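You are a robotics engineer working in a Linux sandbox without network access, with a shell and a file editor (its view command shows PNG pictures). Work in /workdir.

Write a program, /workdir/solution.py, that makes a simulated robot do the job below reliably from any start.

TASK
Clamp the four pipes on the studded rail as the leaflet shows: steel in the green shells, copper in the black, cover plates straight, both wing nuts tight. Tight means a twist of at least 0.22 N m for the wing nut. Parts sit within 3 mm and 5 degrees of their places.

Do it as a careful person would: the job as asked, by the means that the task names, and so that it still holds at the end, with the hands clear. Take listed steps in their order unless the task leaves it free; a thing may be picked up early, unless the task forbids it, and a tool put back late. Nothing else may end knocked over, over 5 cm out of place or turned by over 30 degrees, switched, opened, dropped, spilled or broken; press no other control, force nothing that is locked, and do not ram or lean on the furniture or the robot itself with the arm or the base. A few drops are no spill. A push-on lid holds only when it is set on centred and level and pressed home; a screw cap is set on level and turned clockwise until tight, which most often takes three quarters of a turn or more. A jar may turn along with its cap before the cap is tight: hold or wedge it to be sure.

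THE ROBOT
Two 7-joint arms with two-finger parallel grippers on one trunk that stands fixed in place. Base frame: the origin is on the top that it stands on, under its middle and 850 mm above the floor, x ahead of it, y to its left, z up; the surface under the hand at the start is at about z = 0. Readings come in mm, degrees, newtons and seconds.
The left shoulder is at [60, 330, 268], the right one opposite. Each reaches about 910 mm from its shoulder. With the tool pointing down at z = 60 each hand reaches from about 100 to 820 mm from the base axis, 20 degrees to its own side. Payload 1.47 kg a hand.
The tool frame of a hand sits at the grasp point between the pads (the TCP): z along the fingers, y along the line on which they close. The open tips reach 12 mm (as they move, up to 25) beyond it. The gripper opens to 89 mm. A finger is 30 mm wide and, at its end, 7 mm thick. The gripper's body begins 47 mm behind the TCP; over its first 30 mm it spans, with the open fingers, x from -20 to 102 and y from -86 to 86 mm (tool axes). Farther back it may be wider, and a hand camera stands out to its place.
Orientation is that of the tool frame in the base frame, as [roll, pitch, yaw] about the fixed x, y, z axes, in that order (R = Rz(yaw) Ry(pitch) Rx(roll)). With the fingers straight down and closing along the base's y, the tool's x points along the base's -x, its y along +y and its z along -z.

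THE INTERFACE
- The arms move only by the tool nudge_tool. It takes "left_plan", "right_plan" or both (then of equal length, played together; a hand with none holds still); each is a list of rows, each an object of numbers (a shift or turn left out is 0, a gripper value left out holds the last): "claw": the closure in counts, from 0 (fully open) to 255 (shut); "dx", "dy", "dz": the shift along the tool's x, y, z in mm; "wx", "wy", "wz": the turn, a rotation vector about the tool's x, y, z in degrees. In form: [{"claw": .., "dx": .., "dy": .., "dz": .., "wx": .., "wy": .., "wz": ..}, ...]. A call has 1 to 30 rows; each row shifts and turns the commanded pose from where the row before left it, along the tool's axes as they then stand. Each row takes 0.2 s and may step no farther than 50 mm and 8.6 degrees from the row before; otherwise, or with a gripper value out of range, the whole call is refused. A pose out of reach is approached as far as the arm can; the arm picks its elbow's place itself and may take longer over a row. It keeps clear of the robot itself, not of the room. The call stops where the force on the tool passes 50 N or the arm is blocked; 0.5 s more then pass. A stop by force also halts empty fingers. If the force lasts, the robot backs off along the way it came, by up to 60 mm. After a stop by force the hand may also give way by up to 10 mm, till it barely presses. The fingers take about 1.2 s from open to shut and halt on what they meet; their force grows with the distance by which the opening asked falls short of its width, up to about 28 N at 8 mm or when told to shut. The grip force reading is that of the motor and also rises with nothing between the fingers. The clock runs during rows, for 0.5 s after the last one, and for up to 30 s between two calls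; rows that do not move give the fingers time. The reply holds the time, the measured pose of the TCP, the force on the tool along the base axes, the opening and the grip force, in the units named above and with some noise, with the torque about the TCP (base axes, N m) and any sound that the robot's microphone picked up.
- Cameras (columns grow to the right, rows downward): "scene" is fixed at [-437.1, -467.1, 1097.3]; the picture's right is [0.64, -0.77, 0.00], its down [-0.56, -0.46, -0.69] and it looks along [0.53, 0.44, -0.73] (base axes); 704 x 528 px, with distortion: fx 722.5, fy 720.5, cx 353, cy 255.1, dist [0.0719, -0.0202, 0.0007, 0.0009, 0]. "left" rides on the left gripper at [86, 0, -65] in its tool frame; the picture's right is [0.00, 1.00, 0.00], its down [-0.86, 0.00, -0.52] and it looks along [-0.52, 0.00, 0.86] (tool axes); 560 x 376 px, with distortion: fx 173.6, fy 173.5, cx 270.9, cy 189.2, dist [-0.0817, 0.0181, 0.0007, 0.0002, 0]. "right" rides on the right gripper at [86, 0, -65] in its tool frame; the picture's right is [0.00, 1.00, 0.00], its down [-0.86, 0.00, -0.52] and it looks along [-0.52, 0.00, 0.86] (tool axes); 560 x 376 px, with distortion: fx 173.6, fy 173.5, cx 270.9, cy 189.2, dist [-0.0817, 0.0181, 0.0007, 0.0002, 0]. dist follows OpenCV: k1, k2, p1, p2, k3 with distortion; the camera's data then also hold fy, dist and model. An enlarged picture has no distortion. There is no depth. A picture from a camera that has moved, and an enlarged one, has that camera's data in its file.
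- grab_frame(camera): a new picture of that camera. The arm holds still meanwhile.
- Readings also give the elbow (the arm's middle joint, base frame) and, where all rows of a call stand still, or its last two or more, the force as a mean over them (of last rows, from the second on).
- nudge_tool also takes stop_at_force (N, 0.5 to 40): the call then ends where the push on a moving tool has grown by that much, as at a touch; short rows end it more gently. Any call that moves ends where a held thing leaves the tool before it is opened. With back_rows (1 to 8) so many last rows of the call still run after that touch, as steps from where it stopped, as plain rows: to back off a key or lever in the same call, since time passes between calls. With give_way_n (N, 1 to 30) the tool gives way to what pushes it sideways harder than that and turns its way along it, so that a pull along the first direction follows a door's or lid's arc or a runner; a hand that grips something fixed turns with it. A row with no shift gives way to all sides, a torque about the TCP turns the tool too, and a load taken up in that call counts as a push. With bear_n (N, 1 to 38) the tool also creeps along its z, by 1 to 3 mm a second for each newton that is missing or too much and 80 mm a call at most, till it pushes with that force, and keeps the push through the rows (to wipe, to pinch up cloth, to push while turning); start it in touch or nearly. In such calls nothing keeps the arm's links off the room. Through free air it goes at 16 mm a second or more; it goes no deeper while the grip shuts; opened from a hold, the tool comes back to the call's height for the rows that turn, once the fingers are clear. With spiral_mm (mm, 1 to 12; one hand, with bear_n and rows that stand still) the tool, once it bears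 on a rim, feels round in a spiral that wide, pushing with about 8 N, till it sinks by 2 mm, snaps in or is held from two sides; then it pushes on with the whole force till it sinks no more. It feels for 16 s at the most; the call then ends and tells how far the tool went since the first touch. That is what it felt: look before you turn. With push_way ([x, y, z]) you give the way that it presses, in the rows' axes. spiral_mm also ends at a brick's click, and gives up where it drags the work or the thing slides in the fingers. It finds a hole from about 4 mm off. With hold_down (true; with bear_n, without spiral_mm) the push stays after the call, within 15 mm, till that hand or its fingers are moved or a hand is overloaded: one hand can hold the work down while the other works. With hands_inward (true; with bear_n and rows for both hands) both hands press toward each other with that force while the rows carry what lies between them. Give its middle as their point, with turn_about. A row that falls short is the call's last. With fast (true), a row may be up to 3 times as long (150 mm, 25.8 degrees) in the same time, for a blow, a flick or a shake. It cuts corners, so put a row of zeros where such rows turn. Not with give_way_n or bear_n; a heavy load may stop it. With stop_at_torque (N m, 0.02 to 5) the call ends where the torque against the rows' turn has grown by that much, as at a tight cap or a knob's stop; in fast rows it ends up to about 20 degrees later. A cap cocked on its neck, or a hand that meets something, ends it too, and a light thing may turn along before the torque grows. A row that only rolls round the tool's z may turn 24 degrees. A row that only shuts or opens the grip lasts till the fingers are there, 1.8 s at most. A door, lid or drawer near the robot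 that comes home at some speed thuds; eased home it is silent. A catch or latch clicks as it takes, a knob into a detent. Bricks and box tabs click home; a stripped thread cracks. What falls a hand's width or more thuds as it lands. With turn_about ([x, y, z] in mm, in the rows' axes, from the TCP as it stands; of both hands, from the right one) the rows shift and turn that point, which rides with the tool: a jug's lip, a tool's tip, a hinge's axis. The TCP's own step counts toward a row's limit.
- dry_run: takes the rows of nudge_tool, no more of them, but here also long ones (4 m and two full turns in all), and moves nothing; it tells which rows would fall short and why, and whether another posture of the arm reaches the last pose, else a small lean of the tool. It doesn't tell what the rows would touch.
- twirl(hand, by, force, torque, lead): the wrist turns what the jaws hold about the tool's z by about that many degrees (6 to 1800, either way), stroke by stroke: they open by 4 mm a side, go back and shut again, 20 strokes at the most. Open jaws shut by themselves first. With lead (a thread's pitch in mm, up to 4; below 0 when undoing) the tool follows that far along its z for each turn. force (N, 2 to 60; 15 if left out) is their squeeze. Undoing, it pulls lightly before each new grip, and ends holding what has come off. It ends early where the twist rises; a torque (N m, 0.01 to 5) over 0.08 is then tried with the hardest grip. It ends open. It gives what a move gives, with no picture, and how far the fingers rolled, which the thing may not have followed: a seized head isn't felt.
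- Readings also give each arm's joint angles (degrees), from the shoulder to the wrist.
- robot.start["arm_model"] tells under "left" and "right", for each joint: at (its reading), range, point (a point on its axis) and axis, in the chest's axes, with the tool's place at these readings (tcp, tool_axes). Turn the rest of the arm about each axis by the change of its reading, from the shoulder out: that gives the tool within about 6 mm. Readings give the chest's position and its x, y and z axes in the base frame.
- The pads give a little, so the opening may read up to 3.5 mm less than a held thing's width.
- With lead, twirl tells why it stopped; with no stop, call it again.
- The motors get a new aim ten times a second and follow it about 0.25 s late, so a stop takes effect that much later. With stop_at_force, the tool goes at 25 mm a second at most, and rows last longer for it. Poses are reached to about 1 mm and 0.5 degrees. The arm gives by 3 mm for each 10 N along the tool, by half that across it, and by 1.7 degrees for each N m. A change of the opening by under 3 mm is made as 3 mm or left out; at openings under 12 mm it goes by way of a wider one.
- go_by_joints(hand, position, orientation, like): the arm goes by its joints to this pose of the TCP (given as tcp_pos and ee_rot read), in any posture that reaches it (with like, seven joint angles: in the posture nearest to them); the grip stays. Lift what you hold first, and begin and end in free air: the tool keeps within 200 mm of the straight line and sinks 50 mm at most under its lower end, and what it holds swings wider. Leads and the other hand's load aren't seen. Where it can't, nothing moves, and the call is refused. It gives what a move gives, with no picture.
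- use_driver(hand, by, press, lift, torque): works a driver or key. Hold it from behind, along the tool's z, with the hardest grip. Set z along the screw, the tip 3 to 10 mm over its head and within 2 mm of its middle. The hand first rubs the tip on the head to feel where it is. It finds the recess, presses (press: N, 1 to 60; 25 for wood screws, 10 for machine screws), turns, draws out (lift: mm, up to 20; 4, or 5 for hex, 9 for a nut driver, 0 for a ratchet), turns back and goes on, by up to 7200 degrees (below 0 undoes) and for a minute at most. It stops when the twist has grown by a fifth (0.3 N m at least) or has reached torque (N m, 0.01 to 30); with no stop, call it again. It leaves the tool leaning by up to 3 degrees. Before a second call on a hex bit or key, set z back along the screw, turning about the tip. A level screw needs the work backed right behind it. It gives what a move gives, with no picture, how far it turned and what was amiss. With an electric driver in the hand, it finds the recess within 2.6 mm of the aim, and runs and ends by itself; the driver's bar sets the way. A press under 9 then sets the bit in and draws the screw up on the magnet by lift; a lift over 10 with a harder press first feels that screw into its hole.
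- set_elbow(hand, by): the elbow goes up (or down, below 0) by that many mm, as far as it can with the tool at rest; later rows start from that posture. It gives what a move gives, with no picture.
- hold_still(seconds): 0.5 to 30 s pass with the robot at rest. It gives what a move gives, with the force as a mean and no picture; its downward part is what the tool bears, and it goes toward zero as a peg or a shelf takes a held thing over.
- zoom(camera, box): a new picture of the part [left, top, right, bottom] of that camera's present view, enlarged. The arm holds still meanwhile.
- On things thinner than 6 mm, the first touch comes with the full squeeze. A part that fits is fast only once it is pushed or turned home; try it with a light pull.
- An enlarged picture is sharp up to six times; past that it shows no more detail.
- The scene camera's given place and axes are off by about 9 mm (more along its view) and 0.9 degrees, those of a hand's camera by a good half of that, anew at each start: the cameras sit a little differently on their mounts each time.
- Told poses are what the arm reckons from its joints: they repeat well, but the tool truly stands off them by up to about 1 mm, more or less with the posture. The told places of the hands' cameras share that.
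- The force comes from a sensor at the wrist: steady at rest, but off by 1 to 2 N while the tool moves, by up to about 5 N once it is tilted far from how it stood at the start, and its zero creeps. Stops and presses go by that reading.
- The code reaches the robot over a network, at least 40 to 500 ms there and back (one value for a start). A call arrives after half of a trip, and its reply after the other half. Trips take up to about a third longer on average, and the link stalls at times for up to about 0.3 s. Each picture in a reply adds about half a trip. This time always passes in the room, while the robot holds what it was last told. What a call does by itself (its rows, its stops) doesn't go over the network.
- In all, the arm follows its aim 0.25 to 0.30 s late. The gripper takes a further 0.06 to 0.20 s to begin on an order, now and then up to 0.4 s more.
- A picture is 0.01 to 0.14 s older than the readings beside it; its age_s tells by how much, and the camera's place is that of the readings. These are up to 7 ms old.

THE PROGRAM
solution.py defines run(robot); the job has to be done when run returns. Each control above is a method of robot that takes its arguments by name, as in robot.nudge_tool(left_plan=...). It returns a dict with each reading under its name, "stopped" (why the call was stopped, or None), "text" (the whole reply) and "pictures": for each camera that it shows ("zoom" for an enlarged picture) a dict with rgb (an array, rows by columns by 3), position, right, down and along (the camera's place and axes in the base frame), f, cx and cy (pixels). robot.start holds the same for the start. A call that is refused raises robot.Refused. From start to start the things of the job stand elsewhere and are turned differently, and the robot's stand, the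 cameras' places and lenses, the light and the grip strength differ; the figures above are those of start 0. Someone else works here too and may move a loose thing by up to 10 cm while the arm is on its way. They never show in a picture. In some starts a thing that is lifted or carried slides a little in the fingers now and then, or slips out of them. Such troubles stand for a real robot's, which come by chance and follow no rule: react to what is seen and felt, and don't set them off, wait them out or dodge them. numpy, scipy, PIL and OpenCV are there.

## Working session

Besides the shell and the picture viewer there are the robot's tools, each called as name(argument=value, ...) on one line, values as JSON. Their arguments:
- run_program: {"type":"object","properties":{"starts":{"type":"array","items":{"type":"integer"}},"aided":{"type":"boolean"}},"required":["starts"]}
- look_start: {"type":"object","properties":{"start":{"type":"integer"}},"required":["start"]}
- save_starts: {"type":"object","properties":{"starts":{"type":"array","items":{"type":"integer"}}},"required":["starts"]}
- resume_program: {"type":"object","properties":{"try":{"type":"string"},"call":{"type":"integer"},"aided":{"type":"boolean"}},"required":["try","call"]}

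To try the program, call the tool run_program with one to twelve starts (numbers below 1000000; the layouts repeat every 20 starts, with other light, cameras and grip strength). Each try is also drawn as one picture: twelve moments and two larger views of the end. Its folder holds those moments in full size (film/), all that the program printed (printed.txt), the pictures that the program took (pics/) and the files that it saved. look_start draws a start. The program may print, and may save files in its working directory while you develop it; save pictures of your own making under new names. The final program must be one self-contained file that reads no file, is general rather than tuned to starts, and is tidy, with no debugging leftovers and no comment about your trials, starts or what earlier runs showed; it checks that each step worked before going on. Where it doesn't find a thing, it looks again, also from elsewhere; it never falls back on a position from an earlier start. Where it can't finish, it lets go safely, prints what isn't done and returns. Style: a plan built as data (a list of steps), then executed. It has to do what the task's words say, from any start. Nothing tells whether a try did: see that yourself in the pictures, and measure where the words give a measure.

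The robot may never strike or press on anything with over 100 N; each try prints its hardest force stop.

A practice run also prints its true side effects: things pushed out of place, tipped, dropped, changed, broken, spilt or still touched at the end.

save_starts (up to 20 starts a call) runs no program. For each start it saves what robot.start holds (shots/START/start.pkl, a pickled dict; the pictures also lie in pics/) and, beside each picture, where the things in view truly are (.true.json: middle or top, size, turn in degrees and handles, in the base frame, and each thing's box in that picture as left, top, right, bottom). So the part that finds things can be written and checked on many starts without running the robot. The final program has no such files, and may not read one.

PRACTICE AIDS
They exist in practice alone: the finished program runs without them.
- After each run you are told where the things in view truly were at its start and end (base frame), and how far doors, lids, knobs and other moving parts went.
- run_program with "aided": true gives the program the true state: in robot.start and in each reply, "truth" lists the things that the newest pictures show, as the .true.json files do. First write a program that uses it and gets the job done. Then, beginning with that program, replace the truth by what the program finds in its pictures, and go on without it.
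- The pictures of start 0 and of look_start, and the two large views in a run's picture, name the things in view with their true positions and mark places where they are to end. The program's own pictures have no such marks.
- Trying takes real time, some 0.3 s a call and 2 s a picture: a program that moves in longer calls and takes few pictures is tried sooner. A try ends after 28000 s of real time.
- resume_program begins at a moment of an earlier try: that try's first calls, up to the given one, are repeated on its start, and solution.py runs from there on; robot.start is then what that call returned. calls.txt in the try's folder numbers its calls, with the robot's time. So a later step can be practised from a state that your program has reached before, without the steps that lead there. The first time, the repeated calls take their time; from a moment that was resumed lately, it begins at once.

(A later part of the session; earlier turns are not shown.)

```bash
cd /workdir && wc -l src/*.py && md5sum solution.py && cat src/a_head.py src/c_shapes.py
```

```text
    93 src/a_head.py
   122 src/b_arm.py
   279 src/c_shapes.py
   296 src/d_hand.py
   162 src/e1_view.py
   153 src/e2_fit.py
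   193 src/e3_find.py
   152 src/e4_setup.py
   276 src/f_choose.py
   260 src/g_handle.py
   143 src/h_job.py
  2129 total
13af3a8bc7a99d59f218128f2fac4a07  solution.py
"""Clamps four pipes on the studded rail, in the order of the leaflet.

The hand cameras find every part by fitting its shape to the picture. Each grip and
each path is checked against a model of the bench before the arm moves, and each
placed part is measured before the next one is fetched. The job itself is PLAN, at
the end of the file. Lengths are in mm, angles in degrees, poses 4 x 4 matrices.
"""
import contextlib
import heapq
import itertools
from dataclasses import dataclass, field

import cv2
import numpy as np
from scipy.spatial.transform import Rotation


class Trouble(Exception):
    """A step did not go as it should."""


class Misfit(Trouble):
    """A part does not go on where the rail was last found."""


class Impasse(Trouble):
    """No part is known that could be taken for a step."""


class Refusal(Trouble):
    """The robot declined a call, and nothing moved."""


# ---------------------------------------------------------------- poses

def shift(x=0.0, y=0.0, z=0.0):
    pose = np.eye(4)
    pose[:3, 3] = x, y, z
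    return pose


def twist(six):
    """The pose given by a shift and a rotation vector."""
    pose = shift(*six[:3])
    pose[:3, :3] = cv2.Rodrigues(np.radians(np.array(six[3:], float)))[0]
    return pose


def turn(x=0.0, y=0.0, z=0.0):
    return twist([0, 0, 0, x, y, z])


def untwist(pose):
    return np.r_[pose[:3, 3], Rotation.from_matrix(pose[:3, :3]).as_rotvec(degrees=True)]


def inverse(pose):
    back = np.eye(4)
    back[:3, :3] = pose[:3, :3].T
    back[:3, 3] = -pose[:3, 3] @ pose[:3, :3]
    return back


def apply(pose, points):
    """Points carried by a pose, or by each of a stack of poses."""
    moved = np.asarray(points, float) @ np.swapaxes(pose[..., :3, :3], -1, -2)
    return moved + (pose[..., None, :3, 3] if pose.ndim > 2 else pose[:3, 3])


def apart(a, b):
    """The distance and the angle between two poses."""
    six = untwist(inverse(a) @ b)
    return np.linalg.norm(six[:3]), np.linalg.norm(six[3:])


def angle(a, b):
    return np.degrees(np.arccos(np.clip(np.dot(unit(a), unit(b)), -1, 1)))


def unit(vectors):
    vectors = np.asarray(vectors, float)
    return vectors / (np.linalg.norm(vectors, axis=-1, keepdims=True) + 1e-12)


def aligning(a, b):
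    """The smallest turn that takes direction a to direction b."""
    return turn(*unit(np.cross(a, b)) * angle(a, b))


UP = np.array([0.0, 0.0, 1.0])
DOWN = turn(y=180)      # the tool pointing down, its camera toward -x
CAMERA = shift(86, 0, -65) @ turn(y=-31.24) @ turn(z=90)      # the hand camera in the tool's frame, as built
HOVER, LIFT = 65.0, 45.0        # how far the tool stands off before it takes a part, and how far it lifts it


# ---------------------------------------------------------------- shapes

def arc(x, y, radius, first=0, last=360, count=25):
    angles = np.radians(np.linspace(first, last, count))[:count - (last - first == 360)]
    return list(np.c_[x + radius * np.cos(angles), y + radius * np.sin(angles)])


def rectangle(x0, y0, x1, y1):
    return [(x0, y0), (x1, y0), (x1, y1), (x0, y1)]


class Prism:
    """An outline drawn out along its frame's z, from low to high."""
    CELL = 0.25

    def __init__(self, outline, low, high, frame=np.eye(4)):
        outline = np.array(outline, float)
        if cv2.contourArea(outline.astype(np.float32), True) < 0:
            outline = outline[::-1]
        self.low, self.high, self.frame = low, high, frame
        self.rings = [apply(frame, np.c_[outline, np.full(len(outline), z)]) for z in (low, high)]
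        self.origin = outline.min(0) - 1
        self.mask = np.zeros(((np.ptp(outline, axis=0) + 2) / self.CELL).astype(int)[::-1], np.uint8)
        cv2.fillPoly(self.mask, [np.round((outline - self.origin) / self.CELL).astype(np.int32)], 1)

    def holds(self, points):
        local = apply(inverse(self.frame), points.reshape(-1, 3))
        cell = np.clip((local[:, :2] - self.origin) / self.CELL + 0.5, 0, np.array(self.mask.shape[::-1]) - 1).astype(int)
        within = (self.mask[cell[:, 1], cell[:, 0]] > 0) & (local[:, 2] > self.low) & (local[:, 2] < self.high)
        return within.reshape(points.shape[:-1])

    def edges(self):
        """Each edge as its ends, the normals of the two faces that meet there, and whether it is sharp."""
        (lower, upper), axis = self.rings, self.frame[:3, 2]
        sides = unit(np.cross(np.roll(lower, -1, 0) - lower, axis))
        for i, side in enumerate(sides):
            following = (i + 1) % len(sides)
            yield lower[i], lower[following], side, -axis, True
            yield upper[i], upper[following], side, axis, True
            yield lower[i], upper[i], side, sides[i - 1], angle(side, sides[i - 1]) > 50


class Shape:
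    """Prisms put together, and further edges on them."""

    def __init__(self, prisms, edges=(), spacing=1.5):
        self.prisms, self.spacing = prisms, spacing
        samples = []
        for a, b, first, second, sharp in [edge for prism in prisms for edge in prism.edges()] + list(edges):
            count = max(1, round(np.linalg.norm(b - a) / spacing))
            samples += [np.r_[a + (b - a) * (i + 0.5) / count, unit(b - a), first, second, sharp] for i in range(count)]
        samples = np.array(samples, float)
        samples = samples[~self.holds(samples[:, :3] + 0.5 * unit(samples[:, 6:9] + samples[:, 9:12]))]
        self.points, self.ways, self.first, self.second = np.split(samples[:, :12], 4, 1)
        self.sharp = samples[:, 12] > 0
        self.corners = np.vstack([ring for prism in prisms for ring in prism.rings] or [self.points])
        self.half = np.abs(self.corners).max(0)
        scatter = np.random.default_rng(0).uniform(-self.half, self.half, (300, 3))
        self.filling = scatter[self.holds(scatter)]

    def holds(self, points):
        return np.any([np.zeros(points.shape[:-1], bool)] + [prism.holds(points) for prism in self.prisms], 0)


def mark(outline, z, facing, closed=True):
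    """The edges of an outline on a level face that looks up (1) or down (-1)."""
    line = np.array([(x, y, z) for x, y in outline + outline[:closed]], float)
    return [(a, b, facing * UP, facing * UP, True) for a, b in zip(line, line[1:])]


def bore(radius, half_depth, middle=0.0):
    """The two mouths of a hole along z."""
    return [edge for side in (1, -1) for edge in mark(arc(0, 0, radius, count=17), middle + side * half_depth, side)]


UPRIGHT = turn(x=90)    # the frame of an outline in x and z


def shell_shape(length, height, groove_x, groove_radius):
    top = height / 2
    rim = np.degrees(np.arcsin(0.5 / groove_radius))
    grooves = [p for x in (groove_x, -groove_x) for p in arc(x, top + 0.5, groove_radius, -rim, rim - 180, 13)]
    outline = [(-length / 2, top), (-length / 2, -top), (length / 2, -top), (length / 2, top)] + grooves
    return Shape([Prism(outline, -15, 15, UPRIGHT)], bore(5.2, top))


def nut_shape():
    wing = np.array([(7.3, 1.3), (12, 2.6), (19.5, 10.3), (20.4, 12.8), (19.8, 17.5), (18.5, 20), (16, 20.9),
                     (12.2, 20), (11, 18.8), (7.3, 10.5)]) - (0, 10.45)
    return Shape([Prism(arc(0, 0, 8), -10.45, 0.05)] + [Prism(wing * (side, 1), -1.9, 1.9, UPRIGHT) for side in (1, -1)],
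                 bore(4.1, 5.25, -5.2), spacing=1.0)


# ---------------------------------------------------------------- parts and the ways to hold them

@dataclass(eq=False)
class Grip:
    pose: np.ndarray        # the tool in the part's frame
    width: float
    cost: float
    final: bool             # whether the part may be mounted in this grip
    up: np.ndarray = None   # for a grip that suits only one way of lying, the part's upward direction then


def list_grips(shape, axis, width, headings, offsets, depths, final=True, middle=0.0, risk=0.0):
    """The grips that close along one of the shape's axes, without meeting anything wider."""
    closing = np.eye(3)[axis]
    others = np.delete(np.arange(3), axis)
    grid = middle * closing[None]
    for other in others:
        steps = np.arange(-shape.half[other] + 0.25, shape.half[other], 0.5 if shape.half[other] < 25 else 1.0)
        grid = (grid[:, None] + np.outer(steps, np.eye(3)[other])).reshape(-1, 3)
    faces = [grid[shape.holds(grid + side * closing * (width / 2 - 0.3))] for side in (1, -1)]
    wider = grid[shape.holds(grid + closing * (width / 2 + 1)) | shape.holds(grid - closing * (width / 2 + 1))]
    for heading, offset, depth in itertools.product(headings, offsets, depths):
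        along = twist([0, 0, 0, *closing * heading])[:3, :3] @ -np.eye(3)[others[1]]
        across = np.cross(closing, along)
        under = [face[np.abs(face @ across - offset) < 15] for face in faces]
        if min(map(len, under)) == 0:
            continue
        tip = max((face @ along).min() for face in under) + depth
        held = min((face[face @ along < tip] for face in under), key=len)
        if ((np.abs(wider @ across - offset) < 17) & (wider @ along < tip + 1)).any() or tip - (grid @ along).min() > 55:
            continue
        bite = np.minimum(tip - held @ along, 16 - np.abs(held @ across - offset))
        cost = 8 / min(bite.max(), 7.5) + 4 / (np.ptp(held @ across) + 4) + np.linalg.norm(held.mean(0)) / 20 + abs(offset) / 20
        cost += 0.3 * max(9 - bite.max(), 0) * final
        for side in (1, -1):
            pose = shift(*middle * closing + offset * across + (tip - finger_reach(width)) * along)
            pose[:3, :3] = np.transpose([side * across, side * closing, along])
            yield Grip(pose, width, cost + risk + 0.4 * (width > 50) + (width > 75), final)


@dataclass(eq=False)
class Kind:
    name: str
    colour: str
    shape: Shape
    grips: list
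    rests: list             # the turns in which it can lie
    twins: list             # the turns that leave it as it was
    count: int = 2
    homes: tuple = ()       # where the board has places for it
    cap_tint: tuple = ()    # for a pipe, the weights of red, green and blue that bring out its caps
    solids: list = None
    overreach: float = 0.0  # how far the fingers may reach below it, so that it is let go that much above its seat
    grain: float = 2.0      # the mesh of the coarse search
    trials: int = 5         # how many of its best matches are fitted closely
    least: float = 0.3      # the least quality of a true fit

    def __post_init__(self):
        half = self.shape.half
        self.yaw_step = 180 / np.ceil(0.9 * half[0] / self.grain)
        self.solids = self.solids or [box(-half, half)]
        radius = max(half.min(), 6.0)
        spans = np.maximum(half - radius, 0)
        places = [np.linspace(-span, span, int(np.ceil(1.5 * span / radius)) + 1) for span in spans]
        self.balls = np.array([(*centre, radius * 1.2) for centre in itertools.product(*places)])


ALL_ROUND, HALF_TURN = range(0, 360, 15), [np.eye(4), turn(z=180)]


def shell_kind(colour, *sizes):
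    shape = shell_shape(*sizes)
    grips = [grip for axis in range(3) for grip in list_grips(
        shape, axis, 2 * shape.half[axis], ALL_ROUND, (0, 10, -10, 22, -22), (5.2, 6.6, 9, 12, 17))]
    return Kind(colour + ' shell', colour, shape, grips, [np.eye(4), turn(x=180), turn(x=90), turn(y=90)], HALF_TURN, 4)


def shows_cap(grip):
    """Whether the camera sees a pipe's near end before the fingers go in."""
    eye = grip.pose @ shift(z=-HOVER) @ CAMERA
    return angle(eye[:3, 2], (110 * np.sign(grip.pose[0, 0]), 0, 0) - eye[:3, 3]) < 43


def pipe_kind(metal, diameter, slots, cap_tint):
    radius = diameter / 2
    shape = Shape([Prism(arc(0, 0, radius), -110, 110, turn(y=90))], spacing=2.5)
    grips = list(filter(shows_cap, list_grips(shape, 1, diameter, (0, 15, -15, 30, -30), (0, 15, -15, 30, -30), (8, 10))))
    half = np.array([110, radius * 0.95, radius * 0.35])
    return Kind(metal + ' pipe', metal, shape, grips, [np.eye(4)], HALF_TURN, homes=[(55, y, 20 + radius) for y in slots],
                cap_tint=cap_tint, solids=[box(-half, half, turn(x=roll)) for roll in range(0, 180, 45)], least=0.2)


def plate_kind():
    shape = Shape([Prism(rectangle(-33, -15, 33, 15), -2.5, 2.5)], bore(4.5, 2.5))
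    headings = [face + lean for face in (0, 180) for lean in (0, 10, -10, 20, -20)]
    grips = [grip for axis in (0, 1) for grip in list_grips(shape, axis, 2 * shape.half[axis], headings, (0, 10, -10), (3.7, 4.6, 9))]
    return Kind('cover plate', 'steel', shape, grips, [np.eye(4)], HALF_TURN + [turn(x=180), turn(y=180)],
                homes=[(155, -265, 23), (155, -330, 23)], overreach=5, least=0.4)


def wing_end_grips(shape):
    """Grips on the ends of a lying nut's wings, so deep that they also catch a wing that has sunk to the ground."""
    leans = (0, 23, 0.0), (0, 15, 0.2), (0, 7, 0.4), (15, 6, 4.0), (30, 2, 4.0), (45, 0, 4.0), (60, -2, 4.3)
    for tilt, twin, side, camera, (lean, beyond, cost) in itertools.product((90, 120), HALF_TURN, (0, 180), (90, -90), leans):
        nut = turn(x=tilt) @ twin
        ground = shift(0, apply(nut, (0, 0, 4))[1], apply(nut, shape.corners)[:, 2].min() + 0.7)
        corner = turn(z=side) @ shift(y=beyond) @ turn(x=-lean) @ shift(0, -15.5, finger_reach(40.8))
        yield Grip(inverse(nut) @ ground @ corner @ turn(z=camera) @ DOWN, 40.8, cost, False, nut[2, :3])


def nut_kind():
    shape = nut_shape()
    grips = [*list_grips(shape, 1, 3.8, (0,), (0,), (9,)), *wing_end_grips(shape),
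             *list_grips(shape, 1, 3.8, range(-60, 61, 15), (0, 10, -10), (6, 9), final=False),
             *list_grips(shape, 0, 40.8, ALL_ROUND, (0, 7, -7, 10, -10, 13, -13), (4.5, 6, 7.5), final=False, risk=3),
             *list_grips(shape, 2, 10.5, ALL_ROUND, (0, 8, -8, 12, -12), (3, 4.6), final=False, middle=-5.2),
             *list_grips(shape, 2, 20.9, ALL_ROUND, (0, 6, -6), (6, 8, 12), final=False, risk=4)]
    rests = [np.eye(4), turn(x=120)] + [turn(y=roll) @ turn(x=90) for roll in (0, 17, -17)]
    return Kind('wing nut', 'brass', shape, grips, rests, HALF_TURN, grain=1.2, trials=8,
                solids=[box((-8, -8, -10.5), (8, 8, 0)), box((-20.4, -2, -7), (20.4, 2, 10.5))])


GREEN, BLACK = shell_kind('green', 82, 18, 24, 12.7), shell_kind('black', 68, 14.5, 20, 9.2)
STEEL, COPPER = pipe_kind('steel', 25, (245, 301), (1.5, 0.5, -2)), pipe_kind('copper', 18, (354, 404), (2, -4, 2))
PLATE, NUT = plate_kind(), nut_kind()


@dataclass(eq=False)
class Part:
    kind: Kind
    pose: np.ndarray
    placed: bool = False
    shunned: list = field(default_factory=list)     # the grips that have failed on it

    def solids(self):
        return moved(self.pose, self.kind.solids)


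# ---------------------------------------------------------------- the fixture, seen from the middle of the rail's foot

STUD_Y, STUD_TIP, BOARD_TOP, SEAT = 62.5, 196.0, 12.0, 116.0
TABLE = box((-1000, -2000, -100), (2000, 2000, 0))
BOARD = box((-105, -425, 0), (285, 417, BOARD_TOP))
BOARD_SHAPE = Shape([Prism(rectangle(-105, -425, 285, 417), 0, BOARD_TOP)], spacing=6)
BLOCKS = [box((130, y - 12, 0), (180, y + 12, 21)) for y in (-265, -330)]
SUPPORTS = [BOARD, *BLOCKS, box((-27, 232, 0), (137, 414, 20))]
SPOTS = [(x, y, BOARD_TOP) for x, y in ((190, -340), (-20, -330), (-30, -150), (-110, 20), (72, 0), (55, 325), (-130, 200), (70, -500))]


def rail_shape():
    """The rail's top, with its middle at the height of the seats."""
    studs = [Prism(arc(0, y, 4), 0, STUD_TIP - SEAT) for y in (-STUD_Y, STUD_Y)]
    plates = [Prism(rectangle(-42, y - 20, 42, y + 20), -3, 0) for y in (-STUD_Y, STUD_Y)]
    marks = mark(arc(0, 0, 9.5), -3, 1)
    for side in (1, -1):
        marks += mark([(-7, 40 * side), (-7, 27 * side), (7, 27 * side), (7, 40 * side)], -3, 1, closed=False)
        marks += mark([(-40, 100 * side), (40, 100 * side)], -3, 1, closed=False)
    return Shape(studs + plates, marks)


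def finger_shape(gap):
    """The outer edges of the fingers' ends as the hand's camera sees them, in the tool's frame."""
    x, y, z = np.eye(3)
    edges = [((16, 6.63, -5), (16, 6.63, -28), x, y), ((16, 2.5, -3.35), (16, 6, -3.35), x, z),
             ((10, 0.4, -1.15), (-10, 0.4, -1.15), -y, z), ((-16.15, 0.4, -5), (-16.15, 0.4, -23), -y, -x),
             ((5.1, 13.5, -11), (5.1, 13.5, -28), x, y), ((5.1, 9.5, -9.5), (5.1, 12.5, -9.5), x, z)]
    tip = np.array([0.75, gap / 2, finger_reach(gap)])
    return Shape([], [((tip + a) * side, (tip + b) * side, first * side, second * side, False)
                      for a, b, first, second in edges for side in ((1, 1, 1), (1, -1, 1))], spacing=0.6)


RAIL = rail_shape()
RAIL_SOLIDS = [box((-50, -100, 0), (50, 100, SEAT)), *[box((-4, y - 4, SEAT), (4, y + 4, STUD_TIP)) for y in (-STUD_Y, STUD_Y)],
               *[box((-30, y - 20, SEAT), (30, y + 20, 121)) for y in (-STUD_Y, STUD_Y)]]
FLAT_FIXTURE = [BOARD, *BLOCKS, *[box((x - 12, 222, 0), (x + 12, 424, 40)) for x in (-15, 125)]]
TALL_FIXTURE = [
    *[box((95, y - 7, 0), (285, y + 7, 66)) for y in (-196, 196)], box((95, -210, 62), (285, 210, 74)),
    box((0, -212, -14), (302, 212, 1), shift(96, 0, 73) @ turn(y=-60)), box((170, -140, 62), (275, 140, 280)),
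    box((314, -900, 0), (450, 900, 101)), box((450, -1500, 0), (600, 1500, 1500)),
    box((-80, -900, 0), (90, -530, 25)), box((-150, -900, 0), (450, -605, 80)), box((-150, -900, 0), (450, -640, 260)),
    box((5, 523, 0), (50, 900, 30)), box((-150, 550, 0), (50, 900, 55)), box((-150, 575, 0), (85, 900, 70)),
    box((85, 640, 0), (450, 900, 260))]
LEAFLET_RIM = box((90, -215, 60), (100, 215, 76))       # edges that show this near to it are not to be trusted
UNSEEN = [box((150, -900, 0), (900, 900, 210)), box((440, -900, 0), (900, 900, 335))]      # kept clear of until the board is found
```

```bash
cd /workdir && cat src/f_choose.py
```

```text
# ---------------------------------------------------------------- choosing a grip

EASY_REACH = (380, -150)        # round here an arm can come at a part from any side


@dataclass
class Carry:
    """One way to take a part and put it somewhere."""
    hand: Hand
    grip: Grip
    opening: float
    goal: np.ndarray
    final: bool
    taking: np.ndarray      # the arm's postures at both ends
    setting: np.ndarray


def finger_room(solids, tools, gaps, backs=(0,)):
    """How far the gripper stays from the solids at each tool pose, at these openings and distances back."""
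    return room_for(solids, tools, np.vstack([gripper_balls(gap) - (0, 0, back, 0) for gap in gaps for back in backs]))


def room_for(solids, tools, balls):
    centres = apply(tools, balls[:, :3])
    middle = centres.mean((0, 1))
    reach = np.linalg.norm(centres - middle, axis=2).max() + 50
    near = [solid for solid in solids if distance_to_boxes(middle[None], [solid])[0] < reach]
    return (distance_to_boxes(centres, near) - balls[:, 3]).min(1)


def openings(width):
    return min(width + 16, WIDE_OPEN), min(width + 8, WIDE_OPEN)


def failures(part, grip):
    """How often a grip like this one has failed on the part."""
    return sum(other.width == grip.width and apart(other.pose, grip.pose)[1] < 20 for other in part.shunned)


def usable_grips(cell, part):
    """The grips that leave room round the fingers where the part lies, as (cost, grip, opening)."""
    solids, found = cell.solids(part), []
    grips = [grip for grip in part.kind.grips if (part.pose @ grip.pose)[2, 2] < -0.45 and failures(part, grip) < 2
             and (grip.up is None or angle(grip.up, part.pose[2, :3]) < 10)]
    for width in {grip.width for grip in grips}:
        group = [grip for grip in grips if grip.width == width]
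        tools = part.pose @ np.array([grip.pose for grip in group])
        shut = finger_room(solids, tools, [width])
        group, tools, shut = [grip for grip, room in zip(group, shut) if room > 0.5], tools[shut > 0.5], shut[shut > 0.5]
        for extra, opening in enumerate(openings(width) if group else ()):
            rooms = np.minimum(shut, finger_room(solids, tools, [opening], (0, 10, 20)))
            found += [(grip.cost + 0.3 * extra + 1.5 / (room + 0.5) + 1 + tool[2, 2] + 1.5 * failures(part, grip), grip, opening)
                      for grip, tool, room in zip(group, tools, rooms) if room > 0.5]
    return sorted(found, key=lambda entry: entry[0])


def way_in(tool):
    """The poses through which the tool takes a part."""
    return [tool @ shift(z=-HOVER), tool @ shift(z=-HOVER / 2), tool, shift(z=LIFT) @ tool]


def headroom(kind, pose):
    """The height above a pose from which a part is let down, or to which it is lifted."""
    return max(STUD_TIP + 12 - (pose[2, 3] - kind.shape.half[2]), LIFT) if pose[2, 3] > SEAT else LIFT


def way_down(kind, goal, grip_pose):
    """The poses through which the tool sets a part down and leaves it; on its stud a nut is also turned."""
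    tool, drop = goal @ grip_pose, headroom(kind, goal)
    turning = [tool @ turn(z=yaw) for yaw in (45, 90, 135, 185)] if kind is NUT and goal[2, 3] > SEAT else []
    return [shift(z=drop) @ tool, shift(z=drop / 2) @ tool, shift(z=1.5 + kind.overreach) @ tool, tool @ shift(z=-30), *turning]


def easiest_pair(taking, setting):
    """The effort of a carry and its postures at both ends; a short way counts most, since the load may slip on it."""
    pairs = [(a + b + np.linalg.norm((first - last) * JOINT_WEIGHTS), first, last) for a, first in taking for b, last in setting]
    return min(pairs, key=lambda pair: pair[0])


def choose_carry(cell, part, usable, goals, final):
    """The best of the usable grips that also serves at one of the goals, or None."""
    solids, goals = cell.solids(part), np.array(goals)
    best, least, tried, trials = None, np.inf, set(), 0
    for cost, grip, opening in usable:
        if cost > least or trials > 60:
            break
        tools = goals @ grip.pose
        lean = 1 + tools[:, 2, 2]
        rooms = np.zeros(len(goals))
        steep = lean < (0.15 if final else 0.6)
        if steep.any():
            raised = shift(z=0.8 + part.kind.overreach) @ tools[steep]
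            rooms[steep] = finger_room(solids, raised, [grip.width, openings(grip.width)[1]])
        costs = cost + 1.5 / (np.maximum(rooms, 0) + 1) + (15 if final else 1) * lean
        for hand in cell.hands:
            heading = hand.side, *np.round(grip.pose[:3, 1:3].ravel(), 1)
            choices = [i for i in np.argsort(costs) if rooms[i] > 0.5 and costs[i] < least and (heading, i) not in tried]
            if not choices or heading in tried:
                continue
            trials += 1
            taking = hand.postures(way_in(part.pose @ grip.pose), gripper_balls(opening))
            if not taking:
                tried.add(heading)
            for i in choices[:8] if taking else ():
                tried.add((heading, i))
                setting = hand.postures(way_down(part.kind, goals[i], grip.pose), gripper_balls(grip.width), without=part)
                if not setting:
                    continue
                effort, first, last = easiest_pair(taking, setting)
                total = costs[i] + max(effort - 290, 0) / 200 + 0.3 * (hand.side == 'left')
                if total < least:
                    best, least = Carry(hand, grip, opening, goals[i], final, first, last), total
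    return best


def room_round(cell, part, points):
    """How much room the gripper would have round a part at each of these points, which lie on one level."""
    others = [(pose, half) for pose, half in cell.solids(part) if pose[2, 3] + half[2] > points[0, 2] + 1]
    return np.minimum(distance_to_boxes(points + 6 * UP, others), distance_to_boxes(points + 70 * UP, others) - 40)


def handiness(cell, part, points):
    return np.minimum(room_round(cell, part, points), 75) - 0.12 * np.linalg.norm(points[:, :2] - EASY_REACH, axis=1)


def free_spots(cell, part, count=3):
    """Places on the board with room all round, where a part can be put down to be taken anew."""
    grid = apply(cell.board, list(itertools.product(range(-60, 250, 15), range(-385, 385, 15), [BOARD_TOP])))
    merit = np.where(room_round(cell, part, grid) > part.kind.shape.half[0] + 8, handiness(cell, part, grid), -np.inf)
    spots = []
    while len(spots) < count and np.isfinite(merit.max()):
        spots.append(grid[np.argmax(merit)])
        merit[np.linalg.norm(grid - spots[-1], axis=1) < 70] = -np.inf
    return spots


def overturn(pose, goals):
    """By how much a part has to be tipped to stand as at one of its goals."""
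    return min(angle(pose[2, :3], goal[2, :3]) for goal in goals)


def plan_carry(cell, part, goals):
    """A carry to one of the goals, or else to a free spot where the part lies better."""
    kind = part.kind
    usable = usable_grips(cell, part)
    if carry := choose_carry(cell, part, [entry for entry in usable if entry[1].final], goals, True):
        return carry
    rests = [rest @ twin for rest in kind.rests for twin in kind.twins[:2] if abs(rest[2, 0]) < 0.01]
    upright, on_side, flipped = ([rest for rest in rests if abs(overturn(rest, goals) - tipped) < 1] for tipped in (0, 90, 180))
    rocking = [turn(x=tilt) @ upright[0] for tilt in (26, -26)]       # it falls upright from these
    stages = [(upright[:1], usable), (rocking, usable), (on_side, usable), (flipped[:1], usable)]
    if kind is NUT and overturn(part.pose, goals) > 45:
        stages = [(rocking, [entry for entry in usable if entry[1].up is not None and entry[1].cost < 1]), (on_side, usable)]
    spots = free_spots(cell, part)
    for rests, grips in stages:
        stops = [laid(kind, shift(*spot) @ turn(z=yaw) @ rest, BOARD_TOP) for spot in spots for rest in rests for yaw in range(0, 360, 45)]
        if stops and (carry := choose_carry(cell, part, grips, stops, False)):
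            return carry
    return None


# ---------------------------------------------------------------- raking a part out of a tight place

@dataclass
class Poker:
    """What a part is pushed with: the shut fingers, or a pipe that a hand has taken."""
    hands: list
    balls: np.ndarray
    end: np.ndarray         # its end in the tool's frame, with z pointing away from the hand
    half: np.ndarray        # half the sizes of that end
    hover: float
    pipe: Part = None
    fetch: Carry = None


@dataclass
class Rake:
    """One way to push a part over the bench."""
    poker: Poker
    hand: Hand
    start: np.ndarray       # the tool's pose behind the part
    way: np.ndarray
    posture: np.ndarray = None

    def pose(self, share=0.0, back=0.0):
        """The tool's pose after a share of the way, drawn back by a distance."""
        return shift(*share * self.way) @ self.start @ shift(*-back * self.poker.end[:3, 2])

    def poses(self):
        hover = self.poker.hover
        return [self.pose(*stage) for stage in ((0, hover), (0, hover / 2), (0, 0), (0.33, 0), (0.67, 0), (1, 0), (1, hover / 2))]


def pokers(cell, part):
    """The fingers first, and then pipes for the places that are too narrow for them."""
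    yield Poker(cell.hands, gripper_balls(0), shift(z=finger_reach(0)), np.array([16, 6.7]), HOVER)
    pipes = [other for other in cell.parts if other is not part and other.kind.cap_tint and other.pose[2, 3] < SEAT]
    for pipe, side in itertools.product(sorted(pipes, key=lambda pipe: (pipe.kind is STEEL, pipe.pose[1, 3]))[:1], (1, -1)):
        usable = [entry for entry in usable_grips(cell, pipe) if side * inverse(entry[1].pose)[0, 3] > 25]
        if fetch := choose_carry(cell, pipe, usable, [pipe.pose], False):
            held, outward = inverse(fetch.grip.pose), -np.sign(fetch.grip.pose[0, 3])
            balls = np.vstack([gripper_balls(fetch.grip.width), np.c_[apply(held, pipe.kind.balls[:, :3]), pipe.kind.balls[:, 3]]])
            end = held @ shift(outward * pipe.kind.shape.half[0]) @ turn(y=90 * outward)
            yield Poker([fetch.hand], balls, end, pipe.kind.shape.half[1:], 2 * HOVER, pipe, fetch)


def free_ways(cell, part):
    """The shifts that slide a part to a handier place without its meeting anything, the best first."""
    start = np.r_[part.pose[:2, 3], cell.ground(part.pose[:3, 3])]
    ways = np.array([(*way, 0) for length in (30, 60, 120) for way in arc(0, 0, length)]) @ cell.board[:3, :3].T
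    gains = handiness(cell, part, start + ways) - handiness(cell, part, start[None]) - 0.05 * np.linalg.norm(ways, axis=1)
    others = [(pose, half) for pose, half in cell.solids(part) if pose[2, 3] + half[2] > start[2] + 1]
    outline = apply(part.pose, part.kind.shape.points[::7])
    least = min(distance_to_boxes(outline, others).min(), 3) - 0.5
    for gain, way in sorted(zip(gains, ways), key=lambda pair: -pair[0]):
        stays_level = (cell.ground(start + way + [(*edge, 0) for edge in arc(0, 0, 15)]) <= start[2]).all()
        if gain > 0 and stays_level and distance_to_boxes(outline + np.linspace(0, way, 15)[:, None], others).min() > least:
            yield way


def poses_behind(cell, part, poker, way, stances):
    """For each stance (yaw, two leans, and a place by the part), the tool's pose with the poker's end let down
    until it all but touches the part or the bench, the room that a push from there has, and its merit."""
    shape, ahead = part.kind.shape, unit(way)
    aside, points = np.cross(UP, ahead), apply(part.pose, np.vstack([shape.points[::3], shape.filling]))
    ends = np.tile(shift(*part.pose[:3, 3]), (len(stances), 1, 1))
    ends[:, :3, :3] = (Rotation.from_rotvec(stances[:, :1] * UP, degrees=True).as_matrix() @ DOWN[:3, :3]
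                       @ Rotation.from_rotvec(stances[:, 1:4] * (1, 1, 0), degrees=True).as_matrix())
    ends[:, :3, 3] += stances[:, 3:] @ (-ahead, aside)
    local = (points - ends[:, None, :3, 3]) @ ends[:, :3, :3]
    under = (np.abs(local[..., :2]) < poker.half + 1.5).all(2)
    height = part.pose[2, 3] - cell.ground(part.pose[:3, 3]) - np.abs(ends[:, 2, :2]) @ poker.half
    depths = np.minimum(np.where(under, local[..., 2], 99).min(1) - 1.5, (2 - height) / ends[:, 2, 2])
    ends[:, :3, 3] += depths[:, None] * ends[:, :3, 2]
    local -= 8 * (ahead @ ends[:, :3, :3])[:, None]
    bites = np.minimum((poker.half - np.abs(local[..., :2])).min(2), depths[:, None] - local[..., 2])
    off_centre = np.abs((bites > 0) @ ((points - part.pose[:3, 3]) @ aside)) / ((bites > 0).sum(1) + 1e-6)
    rake, solids = Rake(poker, None, ends @ inverse(poker.end), way), cell.solids(part)
    shaft = poker.balls[apply(inverse(poker.end), poker.balls[:, :3])[:, 2] < -12]
    rooms = np.min([bites.max(1) - 1.5, *[room_for(part.solids(), rake.pose(back=back), shaft) for back in (0, 15, 35)],
                    *[room_for(solids, pose, poker.balls) for pose in [rake.pose(back=15), *rake.poses()]]], 0)
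    flatness = np.abs(ends[:, :3, 1] @ ahead)
    return rake.start, rooms, 3 * np.minimum(rooms, 1.9) + bites.max(1) / 2 + flatness - 2 * ends[:, 2, 2] - off_centre / 4


def best_poses_behind(cell, part, poker, way):
    """The poses from which a push has room, the best first, found by trying stances at random and improving the best."""
    size = part.kind.shape.half[0]
    stances, found = cell.random.uniform((-180, -55, -55, -size, -size), (180, 55, 55, size + 30, size), (800, 5)), []
    for need in (-25, -12, -6, -3, -1.5, 1):
        tools, rooms, merits = poses_behind(cell, part, poker, way, stances)
        found += zip(merits[rooms > 1], tools[rooms > 1])
        if rooms.max() < need:
            break
        stances = np.repeat(stances[np.argsort(-merits)[:30]], 10, 0)
        stances += cell.random.normal(0, (6, 4, 4, 2, 3), stances.shape)
    chosen = []
    for _, tool in sorted(found, key=lambda entry: -entry[0]):
        if len(chosen) < 10 and all(apart(tool, other)[1] > 15 for other in chosen):
            chosen.append(tool)
    return chosen


def plan_rake(cell, part):
    """A push that leaves a part where it is easier to take, or None."""
    ways = list(itertools.islice(free_ways(cell, part), 30))
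    for poker in pokers(cell, part):
        for way in ways:
            for tool, hand in itertools.product(best_poses_behind(cell, part, poker, way), poker.hands):
                rake = Rake(poker, hand, tool, way)
                if postures := hand.postures(rake.poses(), poker.balls, without=part):
                    rake.posture = postures[0][1]
                    return rake
    return None
```

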